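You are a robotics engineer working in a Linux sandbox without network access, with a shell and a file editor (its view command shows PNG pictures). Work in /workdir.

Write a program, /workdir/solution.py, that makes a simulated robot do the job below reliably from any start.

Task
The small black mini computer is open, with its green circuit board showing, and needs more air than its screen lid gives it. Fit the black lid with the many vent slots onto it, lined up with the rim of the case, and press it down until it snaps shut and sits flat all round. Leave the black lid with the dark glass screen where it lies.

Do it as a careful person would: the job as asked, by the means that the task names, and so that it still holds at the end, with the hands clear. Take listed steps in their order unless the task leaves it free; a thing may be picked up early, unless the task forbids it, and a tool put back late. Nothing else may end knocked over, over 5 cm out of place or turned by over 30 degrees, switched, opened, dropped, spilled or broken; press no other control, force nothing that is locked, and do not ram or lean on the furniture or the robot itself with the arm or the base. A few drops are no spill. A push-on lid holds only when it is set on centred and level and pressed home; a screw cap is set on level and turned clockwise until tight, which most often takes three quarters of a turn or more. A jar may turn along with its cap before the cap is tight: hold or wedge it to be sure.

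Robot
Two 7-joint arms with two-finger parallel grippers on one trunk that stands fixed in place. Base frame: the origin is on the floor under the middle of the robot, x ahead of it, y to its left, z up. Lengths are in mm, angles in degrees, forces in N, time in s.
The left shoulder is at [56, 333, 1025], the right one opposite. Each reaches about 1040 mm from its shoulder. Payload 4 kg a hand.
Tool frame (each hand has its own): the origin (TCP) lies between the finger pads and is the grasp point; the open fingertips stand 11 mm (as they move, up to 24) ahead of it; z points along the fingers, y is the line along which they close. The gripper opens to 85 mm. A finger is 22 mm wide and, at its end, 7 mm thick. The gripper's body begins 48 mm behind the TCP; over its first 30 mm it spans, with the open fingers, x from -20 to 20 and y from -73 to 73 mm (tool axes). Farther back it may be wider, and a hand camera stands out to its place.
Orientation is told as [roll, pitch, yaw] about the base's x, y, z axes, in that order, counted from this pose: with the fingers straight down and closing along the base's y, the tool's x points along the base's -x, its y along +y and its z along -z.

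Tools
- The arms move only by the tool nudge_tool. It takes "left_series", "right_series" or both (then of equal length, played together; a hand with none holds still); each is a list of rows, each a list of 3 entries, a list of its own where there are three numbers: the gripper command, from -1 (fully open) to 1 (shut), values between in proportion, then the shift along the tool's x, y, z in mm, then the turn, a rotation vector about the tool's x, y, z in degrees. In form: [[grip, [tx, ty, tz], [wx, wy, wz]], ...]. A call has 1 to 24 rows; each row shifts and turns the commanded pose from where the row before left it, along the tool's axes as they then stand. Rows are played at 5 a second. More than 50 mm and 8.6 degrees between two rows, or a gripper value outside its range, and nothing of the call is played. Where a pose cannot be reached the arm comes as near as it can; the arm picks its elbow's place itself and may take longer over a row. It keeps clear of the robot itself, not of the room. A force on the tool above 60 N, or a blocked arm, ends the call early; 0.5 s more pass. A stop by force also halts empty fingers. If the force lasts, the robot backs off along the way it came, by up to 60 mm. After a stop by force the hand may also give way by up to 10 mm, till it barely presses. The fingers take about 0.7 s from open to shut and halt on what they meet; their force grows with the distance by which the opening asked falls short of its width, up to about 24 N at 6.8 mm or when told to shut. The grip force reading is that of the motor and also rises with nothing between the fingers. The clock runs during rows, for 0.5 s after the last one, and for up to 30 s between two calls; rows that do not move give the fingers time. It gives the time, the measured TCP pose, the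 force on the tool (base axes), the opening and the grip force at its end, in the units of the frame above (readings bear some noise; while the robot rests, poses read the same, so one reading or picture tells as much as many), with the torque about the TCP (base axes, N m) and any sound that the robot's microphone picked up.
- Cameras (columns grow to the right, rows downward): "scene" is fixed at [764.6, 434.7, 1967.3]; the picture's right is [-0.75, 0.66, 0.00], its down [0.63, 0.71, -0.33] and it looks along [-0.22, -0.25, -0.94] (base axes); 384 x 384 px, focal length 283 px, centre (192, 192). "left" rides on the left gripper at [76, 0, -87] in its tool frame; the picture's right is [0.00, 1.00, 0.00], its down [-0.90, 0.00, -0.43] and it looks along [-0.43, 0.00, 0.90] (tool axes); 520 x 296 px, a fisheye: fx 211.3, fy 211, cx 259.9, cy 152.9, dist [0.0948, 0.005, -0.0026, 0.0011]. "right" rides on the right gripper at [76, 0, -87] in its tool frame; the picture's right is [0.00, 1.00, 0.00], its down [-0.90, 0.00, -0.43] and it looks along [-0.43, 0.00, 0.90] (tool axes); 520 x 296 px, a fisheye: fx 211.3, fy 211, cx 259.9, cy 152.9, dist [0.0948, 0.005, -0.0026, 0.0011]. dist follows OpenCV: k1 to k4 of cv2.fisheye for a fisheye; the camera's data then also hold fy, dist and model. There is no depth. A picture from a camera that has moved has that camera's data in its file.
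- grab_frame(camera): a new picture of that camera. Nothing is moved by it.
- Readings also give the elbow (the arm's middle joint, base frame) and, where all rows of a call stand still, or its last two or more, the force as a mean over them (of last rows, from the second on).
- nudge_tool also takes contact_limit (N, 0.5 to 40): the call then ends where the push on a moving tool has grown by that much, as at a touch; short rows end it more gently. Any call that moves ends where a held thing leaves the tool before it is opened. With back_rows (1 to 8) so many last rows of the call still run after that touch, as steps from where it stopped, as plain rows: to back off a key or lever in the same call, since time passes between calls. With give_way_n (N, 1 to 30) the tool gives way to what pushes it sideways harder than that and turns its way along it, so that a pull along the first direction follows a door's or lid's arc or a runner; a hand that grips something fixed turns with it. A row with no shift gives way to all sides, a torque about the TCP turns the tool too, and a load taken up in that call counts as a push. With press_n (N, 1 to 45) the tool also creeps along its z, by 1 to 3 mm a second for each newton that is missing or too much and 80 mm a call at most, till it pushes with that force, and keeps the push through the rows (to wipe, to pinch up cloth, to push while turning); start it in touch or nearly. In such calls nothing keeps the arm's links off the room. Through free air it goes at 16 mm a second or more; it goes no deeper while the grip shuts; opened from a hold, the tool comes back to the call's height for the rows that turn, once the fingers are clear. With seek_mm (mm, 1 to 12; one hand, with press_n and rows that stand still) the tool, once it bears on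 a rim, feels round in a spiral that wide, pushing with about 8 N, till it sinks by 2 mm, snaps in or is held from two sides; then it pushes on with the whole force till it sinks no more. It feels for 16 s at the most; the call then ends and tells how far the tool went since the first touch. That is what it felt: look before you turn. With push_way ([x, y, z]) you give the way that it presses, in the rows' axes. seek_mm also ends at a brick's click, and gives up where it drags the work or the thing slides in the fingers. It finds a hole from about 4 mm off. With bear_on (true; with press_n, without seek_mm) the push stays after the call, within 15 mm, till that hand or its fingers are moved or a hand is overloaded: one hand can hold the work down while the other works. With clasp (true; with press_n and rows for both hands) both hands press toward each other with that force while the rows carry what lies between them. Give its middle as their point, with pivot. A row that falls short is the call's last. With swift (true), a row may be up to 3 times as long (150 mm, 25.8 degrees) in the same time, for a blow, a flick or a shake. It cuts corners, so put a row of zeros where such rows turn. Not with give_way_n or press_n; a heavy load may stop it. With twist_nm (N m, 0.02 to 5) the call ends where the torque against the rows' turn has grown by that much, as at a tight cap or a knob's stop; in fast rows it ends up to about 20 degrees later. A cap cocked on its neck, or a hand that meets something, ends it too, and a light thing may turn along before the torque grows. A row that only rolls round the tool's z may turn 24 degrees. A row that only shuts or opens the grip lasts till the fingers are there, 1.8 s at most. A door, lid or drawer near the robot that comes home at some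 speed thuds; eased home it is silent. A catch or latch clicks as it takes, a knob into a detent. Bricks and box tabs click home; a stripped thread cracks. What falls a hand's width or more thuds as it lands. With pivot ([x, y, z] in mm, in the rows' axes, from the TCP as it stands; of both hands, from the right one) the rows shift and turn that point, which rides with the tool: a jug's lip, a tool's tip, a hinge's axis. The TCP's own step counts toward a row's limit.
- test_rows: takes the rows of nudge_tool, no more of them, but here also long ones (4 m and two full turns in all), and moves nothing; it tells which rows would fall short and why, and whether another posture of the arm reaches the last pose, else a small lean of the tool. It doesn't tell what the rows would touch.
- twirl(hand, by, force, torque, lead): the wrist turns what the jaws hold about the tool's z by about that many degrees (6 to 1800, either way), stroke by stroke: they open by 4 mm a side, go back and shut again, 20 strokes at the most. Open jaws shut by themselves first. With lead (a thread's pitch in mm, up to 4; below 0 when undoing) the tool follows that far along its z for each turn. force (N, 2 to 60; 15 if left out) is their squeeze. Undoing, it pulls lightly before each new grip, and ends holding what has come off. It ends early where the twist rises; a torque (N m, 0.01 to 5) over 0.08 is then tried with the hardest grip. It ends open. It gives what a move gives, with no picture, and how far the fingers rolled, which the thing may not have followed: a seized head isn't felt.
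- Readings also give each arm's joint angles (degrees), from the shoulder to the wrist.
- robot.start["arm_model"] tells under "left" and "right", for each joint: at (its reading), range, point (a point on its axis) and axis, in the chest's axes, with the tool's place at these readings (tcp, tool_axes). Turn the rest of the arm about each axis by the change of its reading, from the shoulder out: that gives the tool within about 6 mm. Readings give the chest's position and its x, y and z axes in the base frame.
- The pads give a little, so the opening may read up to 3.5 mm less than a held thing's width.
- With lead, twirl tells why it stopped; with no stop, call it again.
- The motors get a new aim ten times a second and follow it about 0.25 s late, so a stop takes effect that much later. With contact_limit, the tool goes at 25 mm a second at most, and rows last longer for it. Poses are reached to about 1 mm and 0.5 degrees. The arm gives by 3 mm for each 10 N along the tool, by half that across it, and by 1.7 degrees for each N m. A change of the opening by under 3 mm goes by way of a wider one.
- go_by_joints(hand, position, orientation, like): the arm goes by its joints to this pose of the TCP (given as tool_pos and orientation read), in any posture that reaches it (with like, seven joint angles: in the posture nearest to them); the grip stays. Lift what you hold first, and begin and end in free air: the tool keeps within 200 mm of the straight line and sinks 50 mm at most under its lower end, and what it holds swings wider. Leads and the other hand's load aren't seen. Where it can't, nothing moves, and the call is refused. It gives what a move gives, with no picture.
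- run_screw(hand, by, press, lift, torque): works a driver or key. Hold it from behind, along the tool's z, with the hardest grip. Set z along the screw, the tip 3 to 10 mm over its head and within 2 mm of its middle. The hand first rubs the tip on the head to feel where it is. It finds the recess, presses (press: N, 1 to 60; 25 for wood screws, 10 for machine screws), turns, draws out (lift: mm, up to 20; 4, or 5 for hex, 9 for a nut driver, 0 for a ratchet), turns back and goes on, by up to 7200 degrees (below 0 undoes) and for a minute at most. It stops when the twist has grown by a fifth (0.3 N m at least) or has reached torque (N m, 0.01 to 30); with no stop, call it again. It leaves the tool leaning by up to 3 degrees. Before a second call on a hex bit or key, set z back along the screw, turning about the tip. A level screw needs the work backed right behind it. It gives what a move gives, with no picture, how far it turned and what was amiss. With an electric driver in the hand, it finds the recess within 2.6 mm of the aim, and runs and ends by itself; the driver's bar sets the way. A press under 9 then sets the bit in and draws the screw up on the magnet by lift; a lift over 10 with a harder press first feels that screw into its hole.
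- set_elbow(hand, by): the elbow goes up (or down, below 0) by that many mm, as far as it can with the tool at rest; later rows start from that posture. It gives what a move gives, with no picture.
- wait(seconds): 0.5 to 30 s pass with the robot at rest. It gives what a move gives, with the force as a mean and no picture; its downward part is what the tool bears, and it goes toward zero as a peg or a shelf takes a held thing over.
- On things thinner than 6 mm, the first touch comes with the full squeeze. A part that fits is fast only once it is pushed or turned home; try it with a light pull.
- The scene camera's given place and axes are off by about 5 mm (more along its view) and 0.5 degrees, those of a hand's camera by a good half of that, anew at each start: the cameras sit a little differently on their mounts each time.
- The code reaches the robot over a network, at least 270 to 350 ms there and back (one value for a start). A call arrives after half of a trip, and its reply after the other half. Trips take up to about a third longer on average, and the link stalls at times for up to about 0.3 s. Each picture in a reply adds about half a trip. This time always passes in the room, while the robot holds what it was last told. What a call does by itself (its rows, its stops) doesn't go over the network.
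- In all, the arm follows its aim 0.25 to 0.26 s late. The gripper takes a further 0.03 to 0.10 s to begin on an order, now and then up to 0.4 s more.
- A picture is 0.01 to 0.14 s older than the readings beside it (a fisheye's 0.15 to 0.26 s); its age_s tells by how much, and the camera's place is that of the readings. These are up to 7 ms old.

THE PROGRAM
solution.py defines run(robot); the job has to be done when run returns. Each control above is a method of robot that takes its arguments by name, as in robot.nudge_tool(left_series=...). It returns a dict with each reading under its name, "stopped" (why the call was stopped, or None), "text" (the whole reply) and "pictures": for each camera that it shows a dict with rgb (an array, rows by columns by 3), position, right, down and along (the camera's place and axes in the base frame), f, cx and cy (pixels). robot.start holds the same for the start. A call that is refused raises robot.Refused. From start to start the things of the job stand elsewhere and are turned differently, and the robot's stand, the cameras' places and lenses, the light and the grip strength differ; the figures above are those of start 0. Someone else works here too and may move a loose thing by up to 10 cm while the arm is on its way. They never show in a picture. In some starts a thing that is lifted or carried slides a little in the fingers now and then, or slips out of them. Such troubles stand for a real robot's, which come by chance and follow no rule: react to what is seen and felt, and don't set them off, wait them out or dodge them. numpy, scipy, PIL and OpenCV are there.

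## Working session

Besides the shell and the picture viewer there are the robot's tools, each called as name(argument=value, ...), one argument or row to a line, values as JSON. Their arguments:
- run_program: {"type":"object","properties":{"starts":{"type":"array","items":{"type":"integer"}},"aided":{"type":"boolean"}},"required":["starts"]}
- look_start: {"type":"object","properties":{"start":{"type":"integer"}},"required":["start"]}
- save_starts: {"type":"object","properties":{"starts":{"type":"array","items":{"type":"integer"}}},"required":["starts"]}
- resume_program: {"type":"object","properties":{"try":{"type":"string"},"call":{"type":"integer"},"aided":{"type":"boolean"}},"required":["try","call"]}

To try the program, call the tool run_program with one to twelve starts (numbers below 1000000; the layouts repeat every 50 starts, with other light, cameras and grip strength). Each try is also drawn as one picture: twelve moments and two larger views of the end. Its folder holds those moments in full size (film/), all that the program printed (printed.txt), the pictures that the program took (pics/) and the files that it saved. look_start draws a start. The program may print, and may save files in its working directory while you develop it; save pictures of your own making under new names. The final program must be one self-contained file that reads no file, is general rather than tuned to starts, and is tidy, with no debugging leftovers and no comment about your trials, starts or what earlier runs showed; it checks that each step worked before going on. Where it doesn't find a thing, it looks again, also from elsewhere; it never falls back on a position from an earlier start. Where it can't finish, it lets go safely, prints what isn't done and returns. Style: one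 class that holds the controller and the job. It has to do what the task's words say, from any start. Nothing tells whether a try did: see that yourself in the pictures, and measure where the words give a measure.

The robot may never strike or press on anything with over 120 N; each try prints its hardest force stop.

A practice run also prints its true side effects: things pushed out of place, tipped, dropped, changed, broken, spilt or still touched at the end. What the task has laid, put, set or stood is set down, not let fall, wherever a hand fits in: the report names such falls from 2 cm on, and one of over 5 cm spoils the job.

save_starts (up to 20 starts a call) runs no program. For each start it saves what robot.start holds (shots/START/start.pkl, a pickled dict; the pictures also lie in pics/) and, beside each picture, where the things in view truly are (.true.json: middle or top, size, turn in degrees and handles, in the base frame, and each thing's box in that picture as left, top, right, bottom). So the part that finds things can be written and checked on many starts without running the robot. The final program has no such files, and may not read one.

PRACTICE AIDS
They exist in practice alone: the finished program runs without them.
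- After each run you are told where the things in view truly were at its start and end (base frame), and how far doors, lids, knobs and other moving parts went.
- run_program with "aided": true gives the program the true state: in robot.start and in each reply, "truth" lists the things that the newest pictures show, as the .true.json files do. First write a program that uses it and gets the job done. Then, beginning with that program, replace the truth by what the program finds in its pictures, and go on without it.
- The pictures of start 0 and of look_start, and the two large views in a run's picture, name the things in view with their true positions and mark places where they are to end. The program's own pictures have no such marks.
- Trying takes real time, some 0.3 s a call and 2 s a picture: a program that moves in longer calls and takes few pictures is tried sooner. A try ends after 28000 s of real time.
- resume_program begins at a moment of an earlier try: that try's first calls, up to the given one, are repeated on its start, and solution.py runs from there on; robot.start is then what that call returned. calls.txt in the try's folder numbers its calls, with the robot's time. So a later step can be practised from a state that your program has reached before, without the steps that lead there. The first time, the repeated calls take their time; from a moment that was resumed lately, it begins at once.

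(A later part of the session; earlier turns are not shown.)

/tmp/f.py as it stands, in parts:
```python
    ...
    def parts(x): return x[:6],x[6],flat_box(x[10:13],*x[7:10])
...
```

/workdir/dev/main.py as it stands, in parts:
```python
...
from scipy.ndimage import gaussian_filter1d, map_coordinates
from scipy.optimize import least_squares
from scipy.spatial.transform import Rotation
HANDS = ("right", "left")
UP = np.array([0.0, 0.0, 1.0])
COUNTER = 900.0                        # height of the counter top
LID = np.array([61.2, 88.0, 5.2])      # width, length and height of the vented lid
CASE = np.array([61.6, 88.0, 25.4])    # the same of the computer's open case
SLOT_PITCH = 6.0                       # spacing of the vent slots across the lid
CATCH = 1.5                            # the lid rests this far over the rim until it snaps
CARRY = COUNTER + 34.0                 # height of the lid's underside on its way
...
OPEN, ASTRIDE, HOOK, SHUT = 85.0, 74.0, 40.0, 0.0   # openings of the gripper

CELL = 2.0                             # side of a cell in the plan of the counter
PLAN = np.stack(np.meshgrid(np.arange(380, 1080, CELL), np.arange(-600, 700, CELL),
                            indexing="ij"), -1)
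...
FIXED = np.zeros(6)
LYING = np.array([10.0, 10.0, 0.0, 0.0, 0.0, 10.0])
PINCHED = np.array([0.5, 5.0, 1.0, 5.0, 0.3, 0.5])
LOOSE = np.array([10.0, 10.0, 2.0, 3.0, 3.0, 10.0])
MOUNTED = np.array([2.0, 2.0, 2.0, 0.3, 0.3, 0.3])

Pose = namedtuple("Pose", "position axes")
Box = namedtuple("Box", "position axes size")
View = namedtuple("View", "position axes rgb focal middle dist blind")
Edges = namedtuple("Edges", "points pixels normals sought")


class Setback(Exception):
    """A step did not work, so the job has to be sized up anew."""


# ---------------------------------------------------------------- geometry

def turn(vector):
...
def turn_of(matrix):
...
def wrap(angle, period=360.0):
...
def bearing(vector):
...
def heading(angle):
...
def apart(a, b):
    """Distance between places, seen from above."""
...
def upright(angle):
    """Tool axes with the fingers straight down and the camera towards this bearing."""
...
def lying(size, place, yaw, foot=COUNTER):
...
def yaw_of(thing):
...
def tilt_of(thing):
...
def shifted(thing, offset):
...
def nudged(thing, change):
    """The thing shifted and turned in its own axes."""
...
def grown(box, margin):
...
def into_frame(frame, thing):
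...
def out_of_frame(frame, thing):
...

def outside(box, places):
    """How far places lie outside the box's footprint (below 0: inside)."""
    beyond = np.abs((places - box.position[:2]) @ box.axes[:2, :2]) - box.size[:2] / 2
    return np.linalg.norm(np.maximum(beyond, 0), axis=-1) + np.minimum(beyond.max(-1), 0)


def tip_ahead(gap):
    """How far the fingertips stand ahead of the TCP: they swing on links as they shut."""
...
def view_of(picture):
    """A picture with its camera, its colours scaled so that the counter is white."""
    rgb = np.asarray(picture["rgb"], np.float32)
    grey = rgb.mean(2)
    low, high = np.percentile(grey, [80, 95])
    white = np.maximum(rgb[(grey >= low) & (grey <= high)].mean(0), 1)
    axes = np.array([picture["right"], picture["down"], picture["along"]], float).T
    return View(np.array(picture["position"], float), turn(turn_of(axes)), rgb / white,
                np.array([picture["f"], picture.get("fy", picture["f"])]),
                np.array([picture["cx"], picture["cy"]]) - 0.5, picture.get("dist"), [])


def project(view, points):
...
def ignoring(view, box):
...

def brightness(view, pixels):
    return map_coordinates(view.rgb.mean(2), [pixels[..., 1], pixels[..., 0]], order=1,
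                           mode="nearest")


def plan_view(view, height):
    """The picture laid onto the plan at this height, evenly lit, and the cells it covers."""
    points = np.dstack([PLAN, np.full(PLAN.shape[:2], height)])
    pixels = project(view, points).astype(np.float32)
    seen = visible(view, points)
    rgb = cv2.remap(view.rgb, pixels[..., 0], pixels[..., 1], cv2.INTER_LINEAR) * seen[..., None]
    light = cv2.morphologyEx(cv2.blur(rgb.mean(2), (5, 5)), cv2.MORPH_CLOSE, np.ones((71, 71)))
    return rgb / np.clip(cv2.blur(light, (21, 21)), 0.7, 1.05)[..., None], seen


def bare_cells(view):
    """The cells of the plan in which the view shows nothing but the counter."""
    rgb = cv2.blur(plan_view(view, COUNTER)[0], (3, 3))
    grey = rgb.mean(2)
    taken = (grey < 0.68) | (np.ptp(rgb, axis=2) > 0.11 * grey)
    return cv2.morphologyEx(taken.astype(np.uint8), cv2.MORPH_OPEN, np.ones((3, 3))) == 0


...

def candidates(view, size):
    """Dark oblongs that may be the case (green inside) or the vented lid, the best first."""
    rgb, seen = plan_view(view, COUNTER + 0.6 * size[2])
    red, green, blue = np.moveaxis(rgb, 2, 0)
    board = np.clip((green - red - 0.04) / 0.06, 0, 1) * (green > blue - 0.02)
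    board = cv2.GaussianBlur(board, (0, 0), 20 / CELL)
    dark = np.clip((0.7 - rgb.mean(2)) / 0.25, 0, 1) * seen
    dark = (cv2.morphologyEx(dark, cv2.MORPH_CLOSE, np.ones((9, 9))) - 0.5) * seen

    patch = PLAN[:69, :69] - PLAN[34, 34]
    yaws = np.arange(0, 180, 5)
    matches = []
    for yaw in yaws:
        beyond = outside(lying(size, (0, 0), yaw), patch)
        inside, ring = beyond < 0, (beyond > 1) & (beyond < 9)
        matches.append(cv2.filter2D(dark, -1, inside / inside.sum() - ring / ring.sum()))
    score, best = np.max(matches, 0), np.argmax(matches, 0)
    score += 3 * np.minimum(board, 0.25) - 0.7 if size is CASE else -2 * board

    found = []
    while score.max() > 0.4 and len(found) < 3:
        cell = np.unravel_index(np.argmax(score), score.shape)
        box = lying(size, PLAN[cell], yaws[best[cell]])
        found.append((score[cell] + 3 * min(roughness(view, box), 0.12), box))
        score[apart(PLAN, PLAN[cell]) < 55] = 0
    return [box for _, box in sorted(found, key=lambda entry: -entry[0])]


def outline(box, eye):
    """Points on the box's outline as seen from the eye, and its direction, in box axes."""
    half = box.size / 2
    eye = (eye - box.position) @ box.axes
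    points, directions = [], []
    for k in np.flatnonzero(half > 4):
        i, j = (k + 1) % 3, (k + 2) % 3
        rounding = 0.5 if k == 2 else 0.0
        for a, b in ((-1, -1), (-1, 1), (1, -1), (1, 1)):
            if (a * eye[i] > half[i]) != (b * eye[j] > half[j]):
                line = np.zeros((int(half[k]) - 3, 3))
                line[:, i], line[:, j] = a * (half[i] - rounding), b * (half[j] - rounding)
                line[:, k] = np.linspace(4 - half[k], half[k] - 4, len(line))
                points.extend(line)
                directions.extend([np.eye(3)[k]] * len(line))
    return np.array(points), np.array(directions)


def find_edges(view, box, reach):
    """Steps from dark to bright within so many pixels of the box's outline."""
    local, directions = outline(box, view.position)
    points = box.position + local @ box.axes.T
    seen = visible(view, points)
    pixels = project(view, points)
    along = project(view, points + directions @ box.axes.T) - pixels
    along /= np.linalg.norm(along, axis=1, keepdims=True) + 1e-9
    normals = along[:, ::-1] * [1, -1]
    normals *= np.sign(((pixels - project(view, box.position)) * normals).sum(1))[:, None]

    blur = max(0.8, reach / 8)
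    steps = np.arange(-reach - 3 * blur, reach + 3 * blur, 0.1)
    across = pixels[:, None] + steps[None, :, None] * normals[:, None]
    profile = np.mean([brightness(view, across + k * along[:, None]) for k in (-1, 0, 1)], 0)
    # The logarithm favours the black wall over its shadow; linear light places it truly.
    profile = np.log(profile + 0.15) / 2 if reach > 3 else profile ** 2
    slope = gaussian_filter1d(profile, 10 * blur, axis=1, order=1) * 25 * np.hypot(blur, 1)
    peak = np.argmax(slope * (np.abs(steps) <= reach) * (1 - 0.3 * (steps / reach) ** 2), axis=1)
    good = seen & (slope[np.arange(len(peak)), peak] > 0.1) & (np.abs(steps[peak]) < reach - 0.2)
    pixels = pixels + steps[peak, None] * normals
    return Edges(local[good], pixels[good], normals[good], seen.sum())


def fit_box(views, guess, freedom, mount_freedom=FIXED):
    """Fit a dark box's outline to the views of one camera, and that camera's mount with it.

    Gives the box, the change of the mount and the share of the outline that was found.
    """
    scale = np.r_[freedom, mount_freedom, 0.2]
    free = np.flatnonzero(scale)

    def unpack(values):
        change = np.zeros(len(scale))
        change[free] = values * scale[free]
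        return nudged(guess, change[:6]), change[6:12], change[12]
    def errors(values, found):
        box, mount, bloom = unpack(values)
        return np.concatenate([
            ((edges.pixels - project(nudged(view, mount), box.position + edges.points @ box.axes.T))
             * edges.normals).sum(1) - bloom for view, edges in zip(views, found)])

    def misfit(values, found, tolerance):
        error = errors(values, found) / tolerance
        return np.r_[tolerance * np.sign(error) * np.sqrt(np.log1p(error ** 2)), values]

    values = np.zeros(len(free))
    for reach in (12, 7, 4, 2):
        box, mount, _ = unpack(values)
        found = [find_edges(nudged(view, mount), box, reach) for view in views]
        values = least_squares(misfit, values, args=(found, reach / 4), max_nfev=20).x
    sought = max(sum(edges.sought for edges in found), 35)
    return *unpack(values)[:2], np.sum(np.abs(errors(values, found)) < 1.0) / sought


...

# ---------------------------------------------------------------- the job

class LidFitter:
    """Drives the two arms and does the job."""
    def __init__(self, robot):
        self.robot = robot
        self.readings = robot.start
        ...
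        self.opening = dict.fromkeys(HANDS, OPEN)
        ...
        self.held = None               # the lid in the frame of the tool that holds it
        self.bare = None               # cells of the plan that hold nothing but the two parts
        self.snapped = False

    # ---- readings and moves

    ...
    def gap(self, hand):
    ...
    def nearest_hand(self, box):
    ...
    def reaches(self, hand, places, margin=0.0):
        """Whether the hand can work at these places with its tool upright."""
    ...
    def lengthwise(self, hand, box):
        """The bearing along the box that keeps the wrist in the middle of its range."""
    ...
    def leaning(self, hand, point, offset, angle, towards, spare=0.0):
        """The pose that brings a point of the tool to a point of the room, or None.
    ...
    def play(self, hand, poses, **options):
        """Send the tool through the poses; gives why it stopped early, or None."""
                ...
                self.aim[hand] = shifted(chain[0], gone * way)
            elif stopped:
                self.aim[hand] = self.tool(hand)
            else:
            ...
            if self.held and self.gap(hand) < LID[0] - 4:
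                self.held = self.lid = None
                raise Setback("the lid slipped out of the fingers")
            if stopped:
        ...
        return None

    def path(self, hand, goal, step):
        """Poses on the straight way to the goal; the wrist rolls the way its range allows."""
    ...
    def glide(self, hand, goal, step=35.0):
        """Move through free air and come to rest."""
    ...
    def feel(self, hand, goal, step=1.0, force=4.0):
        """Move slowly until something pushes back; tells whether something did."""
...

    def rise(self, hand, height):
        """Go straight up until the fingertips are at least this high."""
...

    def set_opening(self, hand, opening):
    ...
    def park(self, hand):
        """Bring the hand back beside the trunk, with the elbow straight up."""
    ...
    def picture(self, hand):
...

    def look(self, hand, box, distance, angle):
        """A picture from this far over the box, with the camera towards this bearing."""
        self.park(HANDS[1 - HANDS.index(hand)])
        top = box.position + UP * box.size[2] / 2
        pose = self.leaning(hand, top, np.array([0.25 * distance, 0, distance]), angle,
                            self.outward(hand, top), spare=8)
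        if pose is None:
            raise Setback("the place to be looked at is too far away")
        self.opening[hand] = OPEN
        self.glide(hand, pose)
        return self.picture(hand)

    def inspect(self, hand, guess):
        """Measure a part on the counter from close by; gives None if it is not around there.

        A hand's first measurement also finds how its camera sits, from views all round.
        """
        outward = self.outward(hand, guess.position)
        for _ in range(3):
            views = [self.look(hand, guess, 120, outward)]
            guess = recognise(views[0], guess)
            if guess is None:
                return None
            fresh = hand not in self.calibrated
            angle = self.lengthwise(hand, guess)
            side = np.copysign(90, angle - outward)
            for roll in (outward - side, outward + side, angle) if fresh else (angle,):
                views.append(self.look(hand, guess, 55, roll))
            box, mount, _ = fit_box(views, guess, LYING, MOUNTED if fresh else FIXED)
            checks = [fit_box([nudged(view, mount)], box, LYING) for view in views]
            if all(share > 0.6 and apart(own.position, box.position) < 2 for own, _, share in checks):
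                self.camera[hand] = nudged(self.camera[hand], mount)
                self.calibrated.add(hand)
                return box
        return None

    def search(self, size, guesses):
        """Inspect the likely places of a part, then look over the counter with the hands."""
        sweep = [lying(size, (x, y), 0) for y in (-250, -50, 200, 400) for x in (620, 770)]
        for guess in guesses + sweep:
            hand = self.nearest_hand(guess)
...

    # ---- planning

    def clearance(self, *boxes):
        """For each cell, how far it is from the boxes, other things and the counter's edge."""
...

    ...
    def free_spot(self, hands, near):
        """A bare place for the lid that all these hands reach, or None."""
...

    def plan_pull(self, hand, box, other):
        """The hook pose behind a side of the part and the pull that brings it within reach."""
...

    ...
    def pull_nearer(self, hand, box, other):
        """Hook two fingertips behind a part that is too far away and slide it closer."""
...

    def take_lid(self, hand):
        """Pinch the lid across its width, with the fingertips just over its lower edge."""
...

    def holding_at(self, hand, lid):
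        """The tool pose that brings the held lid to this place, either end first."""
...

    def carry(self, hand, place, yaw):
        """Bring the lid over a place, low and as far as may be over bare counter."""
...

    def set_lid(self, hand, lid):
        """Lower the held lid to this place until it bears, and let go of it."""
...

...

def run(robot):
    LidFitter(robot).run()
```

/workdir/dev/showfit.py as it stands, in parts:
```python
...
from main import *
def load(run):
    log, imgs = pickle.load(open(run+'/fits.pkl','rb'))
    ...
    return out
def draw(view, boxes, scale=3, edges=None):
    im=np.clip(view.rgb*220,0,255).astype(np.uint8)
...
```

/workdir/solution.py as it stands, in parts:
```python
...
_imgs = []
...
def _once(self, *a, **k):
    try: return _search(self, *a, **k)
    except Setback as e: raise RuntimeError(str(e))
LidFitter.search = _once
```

View /tmp/m.png

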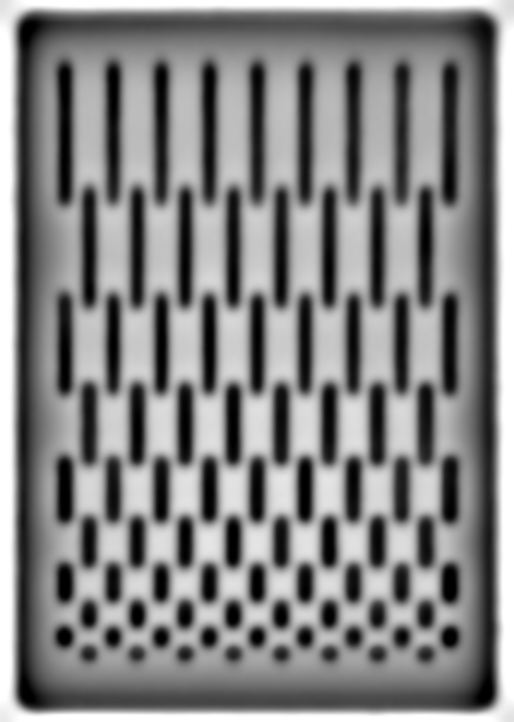

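```bash
cd /workdir && cp dev/main.py dev/main_v1.py && python3 - <<'EOF'
s=open('dev/main.py').read()
def rep(a,b,cnt=1):
    global s
    assert s.count(a)>=1, a
    s=s.replace(a,b) if cnt==0 else s.replace(a,b,cnt)
def between(a,b,new):
    global s
    i=s.index(a); j=s.index(b,i)
    s=s[:i]+new+s[j:]

rep('''

class Setback(Exception):
    """A step did not work, so the job has to be sized up anew."""
''','')
rep('Setback(','RuntimeError(',0)
rep("from scipy.optimize import least_squares","from scipy.optimize import least_squares, minimize")
rep('''SLOT_PITCH = 6.0                       # spacing of the vent slots across the lid
''','')
rep('''CELL = 2.0 ''','''# The vent slots stand in staggered rows: their spacing, and where the rows meet along the lid.
SLOT_PITCH = 6.0
SLOT_ROWS = (-37.3, -20.9, -7.6, 3.4, 12.6, 19.9, 25.6, 30.1, 33.4, 35.9)

CELL = 2.0 ''')
rep('LOOSE = np.array([10.0, 10.0, 2.0, 3.0, 3.0, 10.0])\n','')
rep('''Edges = namedtuple("Edges", "points pixels normals sought")''','''Edges = namedtuple("Edges", "points pixels normals expected")''')
rep('''View = namedtuple("View", "position axes rgb focal middle dist blind")''','''View = namedtuple("View", "position axes rgb grey focal middle dist blind")''')
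rep('''    white = np.maximum(rgb[(grey >= low) & (grey <= high)].mean(0), 1)
''','''    rgb = rgb / np.maximum(rgb[(grey >= low) & (grey <= high)].mean(0), 1)
''')
rep("turn(turn_of(axes)), rgb / white,","turn(turn_of(axes)), rgb, rgb.mean(2),")
between('def brightness(','def plan_view','''def sample(image, pixels):
    return map_coordinates(image, [pixels[..., 1], pixels[..., 0]], order=1, mode="nearest")


''')
rep("brightness(view, across + k","sample(view.grey, across + k")
rep('''def outside(box, places):''','''def lattice(half_width, half_length, height):
    """Points 1 mm apart on a level oblong about the z axis."""
    x, y = np.mgrid[-half_width:half_width + 1, -half_length:half_length + 1]
    return np.dstack([x, y, np.full(x.shape, float(height))])


def outside(box, places):''')
between('def bare_cells(','def candidates(','''def bare_cells(view, parts):
    """The cells of the plan in which the view shows nothing but the counter and these parts."""
    rgb = cv2.blur(plan_view(view, COUNTER)[0], (3, 3))
    grey = rgb.mean(2)
    taken = (grey < 0.68) | (np.ptp(rgb, axis=2) > 0.11 * grey)
    for part in parts:
        taken &= outside(part, PLAN) > 7 + 0.25 * (part.position[2] + part.size[2] / 2 - COUNTER)
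    return cv2.morphologyEx(taken.astype(np.uint8), cv2.MORPH_OPEN, np.ones((3, 3))) == 0


def roughness(view, box):
    """Contrast on the box's top: tells slots from glass where they are too fine to count."""
    points = box.position + lattice(24, 32, box.size[2] / 2) @ box.axes.T
    top = sample(view.grey, project(view, points))
    return (top - cv2.GaussianBlur(top, (0, 0), 6))[4:-4, 4:-4].std() / (top.mean() + 0.01)


''')
rep('''def outline(box, eye):''','''def slot_pattern(points):
    """The lid's top at points in its own axes: 1 in a slot, -1 between two, 0 round them."""
    across, row = points[..., 0] / SLOT_PITCH, np.searchsorted(SLOT_ROWS, points[..., 1])
    slotted = (row > 0) & (row < len(SLOT_ROWS)) & (np.abs(across) < 4 + row % 2 / 2)
    return np.float32(-np.cos(np.pi * (2 * across + row)) * slotted)


def grooves(view):
    """An image of the thin, darker lines on dark things."""
    around = cv2.morphologyEx(view.grey, cv2.MORPH_CLOSE, np.ones((5, 5)))
    depth = np.minimum((around - view.grey) / (around + 0.03), 0.3) * (around < 0.5)
    return cv2.GaussianBlur(depth, (0, 0), 0.7)


def slot_matcher(view):
    """A function that tells how well the slots of a supposed lid agree with the view (to 1)."""
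    image, top = grooves(view), lattice(27, 37, LID[2] / 2)[:, ::2].reshape(-1, 3)
    pattern = slot_pattern(top)

    def match(lid):
        seen = sample(image, project(view, lid.position + top @ lid.axes.T))
        return np.mean((seen - seen.mean()) * pattern) / (seen.std() * pattern.std() + 1e-3)

    return match


def find_slots(view, place):
    """The level lid, at any height around a place, whose slots agree best with the view."""
    image, found = grooves(view), []
    planes = {foot: sample(image, project(view, lattice(110, 110, foot + LID[2]) + place * (1 - UP)))
              for foot in COUNTER + np.arange(-13, 33, 6.5)}
    for yaw in range(0, 360, 3):
        pattern = slot_pattern(lattice(45, 45, 0) @ turn(yaw * UP))
        for foot, plane in planes.items():
            _, score, _, cell = cv2.minMaxLoc(cv2.matchTemplate(plane, pattern, cv2.TM_CCORR))
            found.append((score, place[:2] + cell[::-1] - (110 - 45), yaw, foot))
    return lying(LID, *max(found, key=lambda entry: entry[0])[1:])


def fit_slots(view, guess):
    """Shift and tilt a lid until its slots agree with the view; gives it and how well they do."""
    match = slot_matcher(view)

    def climb(start):
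        simplex = np.vstack([np.zeros(6), np.diag([1.0, 2.0, 4.0, 8.0, 8.0, 2.0])])
        best = minimize(lambda change: -match(nudged(start, change)), np.zeros(6),
                        method="Nelder-Mead",
                        options={"initial_simplex": simplex, "xatol": 0.2, "fatol": 1e-3})
        return nudged(start, best.x)

    lid = climb(guess)
    for _ in range(2):
        lid = max((climb(shifted(lid, k * SLOT_PITCH * lid.axes[:, 0])) for k in (-1, 0, 1)),
                  key=match)
    return lid, match(lid)


def outline(box, eye):''')
rep('''    # The logarithm favours''','''    lit = seen & (profile.max(1) > 0.45)
    # The logarithm favours''')
rep("normals[good], seen.sum())","normals[good], max(lit.sum(), 0.65 * seen.sum(), 35))")
between('''    values = np.zeros(len(free))
    for reach''','# ---------------------------------------------------------------- the job','''    def refine(reaches):
        values = np.zeros(len(free))
        for reach in reaches:
            box, mount, _ = unpack(values)
            found = [find_edges(nudged(view, mount), box, reach) for view in views]
            values = least_squares(misfit, values, args=(found, reach / 4), max_nfev=20).x
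        return *unpack(values)[:2], min(np.sum(np.abs(error) < 1.2) / edges.expected
                                        for error, edges in zip(errors(values, found), found))

    return max(map(refine, ((12, 7, 4, 2), (3, 3, 2))), key=lambda fit: fit[2])


def recognise(view, guess):
    """The part lying on the counter at or around the guessed place, or None."""
    match = slot_matcher(view)

    def confirmed(start):
        box, _, share = fit_box([view], start, LYING)
        if share > 0.4:
            box, _, share = fit_box([view], box, LYING)
        slots = max(match(box), match(nudged(box, np.r_[0, 0, 0, 180 * UP])))
        return box if share > 0.7 and (slots > 0.3) == (box.size is LID) else None

    return confirmed(guess) or next(filter(None, map(confirmed, candidates(view, guess.size))), None)


''')
rep('''        return np.concatenate([
            ((edges.pixels - project(nudged(view, mount), box.position + edges.points @ box.axes.T))
             * edges.normals).sum(1) - bloom for view, edges in zip(views, found)])
''','''        drawn = [project(nudged(view, mount), box.position + edges.points @ box.axes.T)
                 for view, edges in zip(views, found)]
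        return [((edges.pixels - pixels) * edges.normals).sum(1) - bloom
                for edges, pixels in zip(found, drawn)]
''')
rep("error = errors(values, found) / tolerance","error = np.concatenate(errors(values, found)) / tolerance")
rep("and the share of the outline that was found.","and the least share of the outline found in a view.")

rep('''            elif stopped:
                self.aim[hand] = self.tool(hand)''','''            elif stopped or "press_n" in options:
                self.aim[hand] = self.tool(hand)''')
rep('''                self.held = self.lid = None
                raise''','''                self.lid, self.held, self.lost_at = None, None, self.tool(hand).position
                raise''')
rep('''        self.bare = None ''','''        self.lost_at = None            # where the lid was last known to be
        self.bare = None ''')
rep('''    def rise(self''','''    def settle(self, hand, goal):
        """Make up for the little by which the tool has stopped short of the goal."""
        for _ in range(3):
            error = goal.position - self.tool(hand).position
            if abs(error[2]) < 0.4 and np.linalg.norm(error) < 1:
                return
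            self.play(hand, [shifted(self.aim[hand], error)] * 2)

    def ease_off(self, hand, force):
        """Rise from a press with this force, to which the arm has given like a spring."""
        self.glide(hand, shifted(self.aim[hand], (8 + 0.8 * force) * UP), step=4)
        self.aim[hand] = self.tool(hand)

    def rise(self''')
between('    def look(self','    # ---- planning','''    def look(self, hand, box, distance, angle):
        """A picture from over the box's top, with the camera towards this bearing."""
        self.park(HANDS[1 - HANDS.index(hand)])
        top = box.position + UP * box.size[2] / 2
        pose = self.leaning(hand, top, np.array([46, 0, distance]), angle,
                            self.outward(hand, top), spare=8)
        if pose is None:
            raise RuntimeError("the place to be looked at is too far away")
        self.opening[hand] = OPEN
        self.glide(hand, pose)
        return self.picture(hand)

    def inspect(self, hand, guess):
        """Measure a part from close by; gives None if it is not around the guessed place.

        A hand's first measurement also finds how its camera sits, from views all round.
        """
        outward = self.outward(hand, guess.position)
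        for _ in range(3):
            views = [self.look(hand, guess, 120, outward)]
            box = recognise(views[0], lying(guess.size, guess.position, yaw_of(guess)))
            if box is None:
                return self.inspect_raised(hand, views[0], guess) if guess.size is LID else None
            guess, fresh = box, hand not in self.calibrated
            angle = self.lengthwise(hand, guess)
            side = np.copysign(90, angle - outward)
            for roll in (outward - side, outward + side, angle) if fresh else (angle,):
                views.append(self.look(hand, guess, 55, roll))
            box, mount, share = fit_box(views, guess, LYING, MOUNTED if fresh else FIXED)
            if share > 0.65:
                self.camera[hand] = nudged(self.camera[hand], mount)
                self.calibrated.add(hand)
                return box
        return None

    def inspect_raised(self, hand, view, guess):
        """Measure, by its slots, a lid that lies on or against something; or give None."""
        lid, match = fit_slots(view, find_slots(view, guess.position))
        if match < 0.25:
            return None
        return self.see_slots(hand, lid)

    def see_slots(self, hand, guess):
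        """Measure the lid by its slots from close by; gives None if they do not show."""
        view = self.look(hand, guess, 55, self.lengthwise(hand, guess))
        fits = [fit_slots(view, start) for start in (guess, find_slots(view, guess.position))]
        lid, match = max(fits, key=lambda fit: fit[1])
        return lid if match > 0.3 else None

    def search(self, size, guesses):
        """Inspect the likely places of a part, then look over the counter with the hands."""
        sweep = [lying(size, (x, y), 0) for y in (-250, -50, 200, 400) for x in (640, 790)]
        for guess in guesses + sweep:
            hand = self.nearest_hand(guess)
            if self.reaches(hand, guess.position, margin=-270):
                box = self.inspect(hand, guess)
                if box:
                    return box
        raise LookupError(f"the {'open computer' if size is CASE else 'vented lid'} was not found")

    def survey(self):
        """With the arms out of the way, find the parts not yet known and the bare counter."""
        for hand in HANDS:
            self.park(hand)
        scene = view_of(self.robot.grab_frame(camera="scene")["pictures"]["scene"])
        cases, lids = candidates(scene, CASE), candidates(scene, LID)
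        nearby = [] if self.lost_at is None else [lying(LID, self.lost_at, 0)]
        self.case = self.case or self.search(CASE, cases)
        self.lid = self.lid or self.search(LID, nearby + lids)
        offsets = [(part.position - guess.position) * (1 - UP)
                   for part, guesses in ((self.case, cases), (self.lid, lids)) for guess in guesses
                   if apart(part.position, guess.position) < 20]
        if offsets and not self.stacked():
            self.scene_offset = np.mean(offsets, axis=0)
        self.bare = bare_cells(shifted(scene, self.scene_offset), (self.case, self.lid))

    def remeasure(self, hand, box):
        """Measure a part just before it is touched; a part that has moved ends the step."""
        found = self.inspect(hand, box)
        if box.size is CASE:
            self.case = found
        else:
            self.lid, self.lost_at = found, None
        if found is None or apart(found.position, box.position) > 10:
            raise RuntimeError("a part is not where it was expected")
        return found

    def see_held(self, hand):
        """Measure how the lid sits in the fingers; gives the view with the lid blanked out."""
        view, tool = self.picture(hand), self.tool(hand)
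        lid = out_of_frame(tool, self.held)
        slid = [nudged(lid, np.array([0, along, 0, pitch, 0, end]))
                for along in range(-24, 25, 2) for pitch in (-12, 0, 12) for end in (0, 180)]
        best = max(slid, key=slot_matcher(view))
        best = nudged(best, np.r_[0, 0, 0, 180 * UP] * (best.axes[:, 0] @ lid.axes[:, 0] < 0))
        lid, _, share = max((fit_box([ignoring(view, grown(self.case, 1))], start, PINCHED)
                             for start in (lid, best)), key=lambda fit: fit[2])
        if share > 0.6:
            self.held = into_frame(tool, lid)
        return ignoring(view, grown(out_of_frame(tool, self.held), 1.5))

    def stacked(self):
        """Whether the lid lies over some of the case."""
        return outside(self.case, PLAN[outside(self.lid, PLAN) < 0]).min() < 0

    def lined_up(self):
        """Whether the lid lies level on the case and in line with its rim."""
        return (apart(self.lid.position, self.case.position) < 3 and tilt_of(self.lid) < 6
                and abs(wrap(yaw_of(self.lid) - yaw_of(self.case), 180)) < 1.5)

''')
rep('''        self.snapped = False

    # ---- readings''','''        self.scene_offset = np.zeros(3)
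        self.snapped = False

    # ---- readings''')
rep('''    def plan_pull(self''','''    def graspable(self):
        """Whether the lid lies level, with room for a finger on either side."""
        raised = self.lid.position[2] > COUNTER + CASE[2]
        room = self.clearance() if raised else self.clearance(self.case)
        fingers = lattice(1, 1, 0) * [ASTRIDE / 2 + 2, 9, 0] @ self.lid.axes.T
        return (tilt_of(self.lid) < 6
                and not self.crowding(room, self.lid.position + fingers, 7).any())

    def standoff(self, hand):
        """A place for the held lid beside the case, from which the camera sees the case."""
        offsets = np.array([[-55, 0, 0], [-35, 70, 0], [-35, -70, 0]])
        places = self.case.position + offsets @ upright(self.lengthwise(hand, self.case)).T
        cost = (apart(places, self.aim[hand].position) + apart(places, self.case.position)
                + 3 * self.crowding(self.clearance(), places, 60)
                + 1000 * ~self.reaches(hand, places, margin=-3))
        return places[np.argmin(cost)]

    def plan_drag(self, hand):
        """The shortest shift that takes the lid clear of the case and all other things."""
        room = np.minimum(self.clearance(), outside(self.case, PLAN) + 10)
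        ways = np.array([length * heading(angle)
                         for length in range(20, 121, 10) for angle in range(0, 360, 15)])
        tracks = self.lid.position + np.linspace(0 * ways, ways, 12)
        crowding = self.crowding(room, tracks, 72)
        cost = (np.linalg.norm(ways, axis=1) * (1 + crowding.mean(0) / 15) + 15 * crowding[-1]
                + 20 * (crowding.max(0) - crowding[0]) + 200 * ~self.reaches(hand, tracks[-1]))
        return ways[np.argmin(cost)]

    def plan_pull(self''')
between('    def take_lid(self','    def holding_at','''    def touch(self, hand, point, spare=2.0):
        """Set the shut fingertips lightly on the lid at this point."""
        pose = self.leaning(hand, point, tip_ahead(SHUT) * UP, self.lengthwise(hand, self.lid),
                            self.outward(hand, point), spare)
        if pose is None:
            raise RuntimeError("the lid lies beyond the reach of the arms")
        if self.opening[hand] != SHUT:
            self.set_opening(hand, SHUT)
        self.glide(hand, shifted(pose, (7 + 0.25 * tilt_of(self.lid)) * UP), step=15)
        if not self.feel(hand, shifted(pose, -10 * UP)):
            raise RuntimeError("the fingertips did not find the lid")

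    def drag_clear(self, hand):
        """Slide a lid that lies askew or hemmed in onto bare counter, under the fingertips."""
        way, point = self.plan_drag(hand), self.lid.position + UP * LID[2] / 2
        farther = apart(point + way, self.shoulder[hand]) - apart(point, self.shoulder[hand])
        self.touch(hand, point, spare=8 + max(farther, 0))
        self.lid, self.lost_at = None, point + way
        self.play(hand, self.path(hand, shifted(self.aim[hand], way), np.linalg.norm(way) / 23),
                  press_n=4, push_way=(-UP @ self.aim[hand].axes).tolist())
        self.ease_off(hand, 4)

    def take_lid(self, hand):
        """Pinch the lid across its width, with the fingertips down at its lower edge."""
        lid = self.lid
        grasp = Pose(lid.position + UP * (tip_ahead(LID[0]) + 0.3 - LID[2] / 2),
                     upright(self.lengthwise(hand, lid)))
        self.opening[hand], self.fumbles = ASTRIDE, self.fumbles + 1
        self.glide(hand, shifted(grasp, 9 * UP), step=15)
        if self.feel(hand, grasp):
            raise RuntimeError("the fingers met something on their way round the lid")
        self.settle(hand, grasp)
        self.set_opening(hand, LID[0] - 12)
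        if abs(self.gap(hand) - LID[0]) > 2.5:
            self.set_opening(hand, ASTRIDE)
            raise RuntimeError("the fingers did not get hold of the lid")
        self.fumbles = 0
        self.held = Box(np.array([0, 0, into_frame(self.tool(hand), lid).position[2]]),
                        upright(90), LID)
        self.see_held(hand)
        self.rise(hand, CARRY)

''')
between('    def set_lid(self','def run(robot):','''    def lower_lid(self, hand, lid):
        """Lower the held lid to this place until it bears; gives how far above the place."""
        self.see_held(hand)
        goal = self.holding_at(hand, lid)
        if not self.feel(hand, shifted(goal, 5 * UP), step=3):
            self.feel(hand, shifted(goal, -9 * UP), step=0.8)
        return self.tool(hand).position[2] - goal.position[2]

    def let_go(self, hand):
        self.lid, self.held = out_of_frame(self.tool(hand), self.held), None
        self.set_opening(hand, ASTRIDE)
        self.rise(hand, self.lid.position[2] + 12)

    def lay_aside(self, hand, spot):
        """Set the held lid down on a bare place of the counter."""
        yaw = yaw_of(self.aim[hand]) + 90
        self.carry(hand, spot, yaw)
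        self.lower_lid(hand, lying(LID, spot, yaw))
        self.let_go(hand)

    def seat_lid(self, hand):
        """See that the case stands still, line the held lid up over it and set it on the catch."""
        for _ in range(3):
            self.carry(hand, self.standoff(hand), yaw_of(self.case))
            case = recognise(self.see_held(hand), self.case)
            if case is None:
                raise RuntimeError("the computer is not where it was")
            if apart(case.position, self.case.position) < 2:
                break
            self.case = case
            if not self.reaches(hand, case.position):
                raise RuntimeError("the computer has been moved out of reach")
        else:
            raise RuntimeError("the computer does not stand still")
        seat = lying(LID, self.case.position, yaw_of(self.case), COUNTER + CASE[2] + CATCH)
        self.glide(hand, self.holding_at(hand, shifted(seat, 7 * UP)), step=15)
        if abs(self.lower_lid(hand, seat)) > 3:
            raise RuntimeError("the lid did not come to rest on the rim")
        self.let_go(hand)
        self.lid, self.lost_at = self.see_slots(hand, self.lid), seat.position
        if self.lid is None or not self.lined_up():
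            raise RuntimeError("the lid does not lie in line with the rim")

    def press_at(self, hand, along, force):
        """Press the lid this far along from its middle; gives its top's height under the press."""
        self.touch(hand, self.case.position + along * self.case.axes[:, 1]
                   + UP * (CASE[2] / 2 + LID[2]))
        self.play(hand, [self.aim[hand]] * 8, press_n=force)
        tool = self.tool(hand)
        self.ease_off(hand, force)
        return tool.position[2] + tip_ahead(SHUT) * tool.axes[2, 2] - 11 * abs(tool.axes[2, 0])

    def press_lid(self, hand):
        """Snap the lid shut in its middle, then press its ends; tells whether it sits flat."""
        for force in (22, 30, 38):
            if not self.snapped:
                self.press_at(hand, 0, force)
        if not self.snapped:
            return False
        heights = [self.press_at(hand, along, 15) for along in (-25, 25)]
        return max(heights) < COUNTER + CASE[2] + LID[2] + 0.7 * CATCH

    def fit_lid(self, hand):
        """With both parts within this hand's reach, put the lid on; tells whether it is shut."""
        if self.lined_up() and self.press_lid(hand):
            return True
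        if self.snapped:
            raise RuntimeError("the lid has snapped in but does not sit flat")
        if not self.stacked():
            self.remeasure(hand, self.case)
        self.remeasure(hand, self.lid)
        self.take_lid(hand)
        self.seat_lid(hand)
        return self.press_lid(hand)

    # ---- the whole job

    def advance(self):
        """Do the next step that the state of things calls for; tells whether the job is done."""
        self.survey()
        picker, fitter = self.nearest_hand(self.lid), self.nearest_hand(self.case)
        if not self.snapped and (self.fumbles > 1 or not self.graspable()):
            self.fumbles = 0
            self.drag_clear(picker)
            return False
        for hand in (fitter, picker):
            if self.reaches(hand, self.lid.position) and self.reaches(hand, self.case.position):
                return self.fit_lid(hand)
        spot = self.free_spot(HANDS, (self.lid.position + self.case.position) / 2)
        if spot is None:
            fitter = picker
        if not self.reaches(picker, self.lid.position):
            self.pull_nearer(picker, self.lid, self.case)
        elif not self.reaches(fitter, self.case.position):
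            self.pull_nearer(fitter, self.case, self.lid)
        else:
            self.remeasure(picker, self.lid)
            self.take_lid(picker)
            self.lay_aside(picker, spot)
        return False

    def get_clear(self):
        """Set the lid down if it is still held, and raise the fingers above the parts."""
        hand = min(HANDS, key=lambda hand: self.aim[hand].position[2])
        if self.held:
            self.rise(hand, CARRY)
            spot = self.free_spot([hand], self.aim[hand].position)
            self.lay_aside(hand, self.lid.position if spot is None else spot)
        self.rise(hand, CARRY + 10)

    def run(self):
        done, setback, searches = False, "the lid would not snap shut", 0
        for _ in range(30):
            try:
                self.get_clear()
                done = self.advance()
            except (RuntimeError, LookupError, self.robot.Refused) as error:
                setback = error
                searches += isinstance(error, LookupError)
                print(f"Setback: {setback}.")
            if done or searches > 1:
                break
        try:
            self.get_clear()
            for hand in HANDS:
                self.park(hand)
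        except (RuntimeError, self.robot.Refused) as error:
            print(f"The hands could not be drawn back: {error}.")
        print("The vented lid is snapped shut and sits flat on the computer." if done else
              f"Not done: the vented lid is not shut and flat on the computer, as {setback}.")


''')
rep('''        self.snapped = False

    # ---- readings''','''        self.fumbles = 0               # grasps in a row that have failed
        self.snapped = False

    # ---- readings''')
open('dev/main.py','w').write(s)
EOF
cat > dev/debug.py <<'EOF'


# ======== development logging ========
import pickle, time
np.set_printoptions(precision=1, suppress=True, linewidth=200)
def _b(b):
    if b is None: return 'None'
    return f"{'C' if b.size[2] > 20 else 'L'}{b.position} yaw {yaw_of(b):.1f} tilt {tilt_of(b):.1f}"
_truth = {}
class _Spy:
    def __init__(s, r): s.r = r; s.start = r.start; s.Refused = r.Refused; s.n = 0
    def __getattr__(s, name):
        def call(**k):
            L = getattr(s.r, name)(**k); s.n += 1
            if name == 'grab_frame':
                t = {x['name']: x for x in L.get('truth', [])}
                _truth.update({n: t[n] for n in ('black mini computer', 'vented lid') if n in t})
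                print(f"  #{s.n} pic {k['camera']}", *[f"TRUE {n[0]} {t[n]['centre']} {t[n].get('yaw')} t{t[n].get('tilt')} {t[n]['foot_top_z']}" for n in ('black mini computer', 'vented lid') if n in t])
            elif name != 'test_rows':
                h = k.get('hand') or ('left' if 'left_series' in k else 'right')
                o = {a: b for a, b in k.items() if a in ('contact_limit', 'press_n')}
                extra = {a: b for a, b in L.items() if a == 'heard' or 'out of reach' in a}
                print(f"  #{s.n} {L['clock']} {name[:5]} {h[0]} {o or ''} {L[h+'_tool_pos']} {L[h+'_orientation']} F{L[h+'_wrist_force']} gap {L[h+'_finger_gap']} {extra or ''} {(L['stopped'] or '')[:100]}")
            return L
        return call
_fit = fit_box; _fits = fit_slots; _log = []; _imgs = []
def _pack(views): return [tuple(v._replace(rgb=_key(v.rgb), grey=None, blind=[tuple(b) for b in v.blind])) for v in views]
def fit_box(views, guess, freedom, mount_freedom=FIXED):
    r = _fit(views, guess, freedom, mount_freedom)
    print(f"     fit{len(_log)} x{len(views)} {_b(r[0])} share {r[2]:.2f}", f"mount {np.round(r[1], 2).tolist()}" if mount_freedom.any() else '')
    _log.append((_pack(views), tuple(guess), freedom, mount_freedom, tuple(r[0]), r[2], dict(_truth)))
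    return r
def fit_slots(view, guess):
    r = _fits(view, guess)
    print(f"     fit{len(_log)} slots {_b(r[0])} match {r[1]:.2f}")
    _log.append((_pack([view]), tuple(guess), None, None, tuple(r[0]), r[1], dict(_truth)))
    return r
def _key(rgb):
    for i, x in enumerate(_imgs):
        if x is rgb: return i
    _imgs.append(rgb); return len(_imgs) - 1
def _trace(name):
    f = getattr(LidFitter, name)
    def g(self, *a, **k):
        print(name.upper(), *[_b(x) if isinstance(x, Box) else x for x in a if not isinstance(x, (list, View, Pose))])
        r = f(self, *a, **k)
        if name == 'see_held': print('     held', np.round(self.held.position, 2).tolist(), turn_of(upright(90).T @ self.held.axes))
        elif r is not None: print('    ', name, '->', _b(r) if isinstance(r, Box) else np.round(r, 2))
        return r
    setattr(LidFitter, name, g)
for _n in 'survey inspect inspect_raised see_slots pull_nearer take_lid carry lower_lid seat_lid press_at press_lid see_held lay_aside drag_clear plan_drag'.split():
    if hasattr(LidFitter, _n): _trace(_n)
def run(robot):
    t0 = time.process_time()
    try: LidFitter(_Spy(robot)).run()
    finally:
        pickle.dump((_log, [x.astype(np.float16) for x in _imgs]), open('fits.pkl', 'wb'))
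        print('cpu', round(time.process_time() - t0, 1)); print(' ' * 2500)
EOF
cat > dev/drops.py <<'EOF'


# ======== development only: let the lid go at random places round the case, to practise recovery ========
_seat = LidFitter.seat_lid; _drops = [4]
def _dropping(self, hand):
    if _drops[0] <= 0: return _seat(self, hand)
    _drops[0] -= 1
    rng = np.random.default_rng(int(abs(self.case.position[0] * 1000)) + _drops[0])
    room = self.clearance()
    for _ in range(200):
        off = rng.uniform(8, 75) * heading(rng.uniform(0, 360)); p = self.case.position + self.case.axes @ off
        if self.reaches(hand, p) and not self.crowding(room, p[None], 50).any(): break
    dy = rng.choice([0, 0, rng.uniform(-30, 30)])
    print('DROPTEST', off, round(dy))
    self.carry(hand, p, yaw_of(self.case) + dy)
    self.lid, self.held, self.lost_at = None, None, self.tool(hand).position
    self.set_opening(hand, ASTRIDE)
    raise RuntimeError('test drop')
LidFitter.seat_lid = _dropping
EOF
python3 - <<'EOF'
s=open('/workdir/dev/showfit.py').read()
i=s.index('def load'); j=s.index('def draw')
s=s[:i]+'''def load(run, truth=False):
    log, imgs = pickle.load(open(run+'/fits.pkl','rb'))
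    imgs=[x.astype(np.float32) for x in imgs]; greys=[x.mean(2) for x in imgs]
    B=lambda b: Box(b[0],b[1],CASE if b[2][2]>20 else LID)
    out=[]
    for views, guess, fr, mf, res, share, *t in log:
        vs=[]
        for v in views:
            if len(v)==7: v=v[:3]+(None,)+v[3:]
            v=View(*v); vs.append(v._replace(rgb=imgs[v.rgb], grey=greys[v.rgb], blind=[Box(*b) for b in v.blind]))
        out.append((vs, B(guess), fr, mf, B(res), share)+(tuple(t) if truth else ()))
    return out
'''+s[j:]
open('/workdir/dev/showfit.py','w').write(s)
EOF
cat > /tmp/t.py <<'EOF'
import sys,time; sys.path.insert(0,'/workdir/dev')
from showfit import *
np.set_printoptions(precision=1,suppress=True)
for run,ns in (('008_start9',(57,118,120)),('008_start11',(40,65,67)),('008_start0',(48,)),('008_start4',(69,71)),('008_start2',(77,)),('008_start19',(70,71))):
    L=load('runs/'+run)
    for n in ns:
        vs,g,fr,mf,r,s=L[n]
        for v in vs:
            t=time.time(); a=find_slots(v,r.position+[10,20,0]); t1=time.time(); b,m=fit_slots(v,a)
            print(run,n,r.position,round(yaw_of(r),1),'->',b.position,round(yaw_of(b),1),'tilt',round(tilt_of(b),1),'m',round(m,2),round(t1-t,1),round(time.time()-t1,1))
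EOF
python3 /tmp/t.py; nproc
```

```text
008_start9 57 [626.7 -42.4 902.6] -180.0 -> [626.3 -42.2 901.3] 0.2 tilt 1.9 m 0.73 0.4 0.2
008_start9 118 [613.5 103.7 928.3] -26.4 -> [613.1 103.8 928. ] 153.3 tilt 1.6 m 0.78 0.3 0.2
008_start9 118 [613.5 103.7 928.3] -26.4 -> [613.5 103.4 928.9] 153.6 tilt 0.9 m 0.64 0.3 0.1
008_start9 120 [613.7 103.7 927.1] -26.5 -> [613.5 103.8 927.1] 153.4 tilt 1.5 m 0.78 0.3 0.1
008_start9 120 [613.7 103.7 927.1] -26.5 -> [613.7 103.7 927.7] 153.5 tilt 1.3 m 0.63 0.3 0.1
008_start11 40 [ 726.8 -199.4  902.6] 0.4 -> [ 726.5 -199.5  902.1] 0.4 tilt 3.5 m 0.74 0.3 0.2
008_start11 65 [675.2 347.  928.6] -10.0 -> [674.4 347.  927.4] 169.6 tilt 2.2 m 0.77 0.3 0.2
008_start11 65 [675.2 347.  928.6] -10.0 -> [675.1 346.6 929.1] 170.0 tilt 1.6 m 0.73 0.3 0.1
008_start11 67 [677.6 346.3 927.5] -10.2 -> [677.3 346.5 926.3] 169.7 tilt 1.8 m 0.72 0.3 0.2
008_start11 67 [677.6 346.3 927.5] -10.2 -> [677.8 346.4 927.2] 169.9 tilt 1.0 m 0.75 0.3 0.1
008_start0 48 [658.4 -25.3 902.6] 0.5 -> [657.7 -25.8 900.6] 0.6 tilt 3.6 m 0.69 0.3 0.2
008_start4 69 [497.5  97.2 929.7] -14.1 -> [497.   97.4 929. ] -13.8 tilt 1.3 m 0.74 0.3 0.1
008_start4 69 [497.5  97.2 929.7] -14.1 -> [497.5  96.9 929.8] -14.0 tilt 0.9 m 0.69 0.3 0.2
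008_start4 71 [497.9  98.1 928.7] -14.1 -> [497.6  98.2 927.6] -14.0 tilt 1.4 m 0.74 0.3 0.2
008_start4 71 [497.9  98.1 928.7] -14.1 -> [497.9  97.5 928.6] -14.0 tilt 0.5 m 0.64 0.3 0.2
008_start2 77 [665.7  97.5 928.6] -109.0 -> [665.9  98.1 927.8] 70.8 tilt 1.9 m 0.71 0.3 0.2
008_start2 77 [665.7  97.5 928.6] -109.0 -> [665.5  97.5 929.3] 71.1 tilt 1.2 m 0.74 0.3 0.2
008_start19 70 [540.7  35.6 912.7] 79.9 -> [572.   35.  915.4] -99.4 tilt 8.9 m 0.11 0.3 0.3
008_start19 71 [537.2  36.3 912.7] 79.9 -> [544.8  38.4 927.7] -99.3 tilt 5.8 m 0.13 0.3 0.2
2
```

```bash
cd /workdir && cat dev/main.py dev/drops.py dev/debug.py > solution.py && python3 -m pyflakes dev/main.py 2>&1 | head
```

```text
python3.13: No module named pyflakes
```

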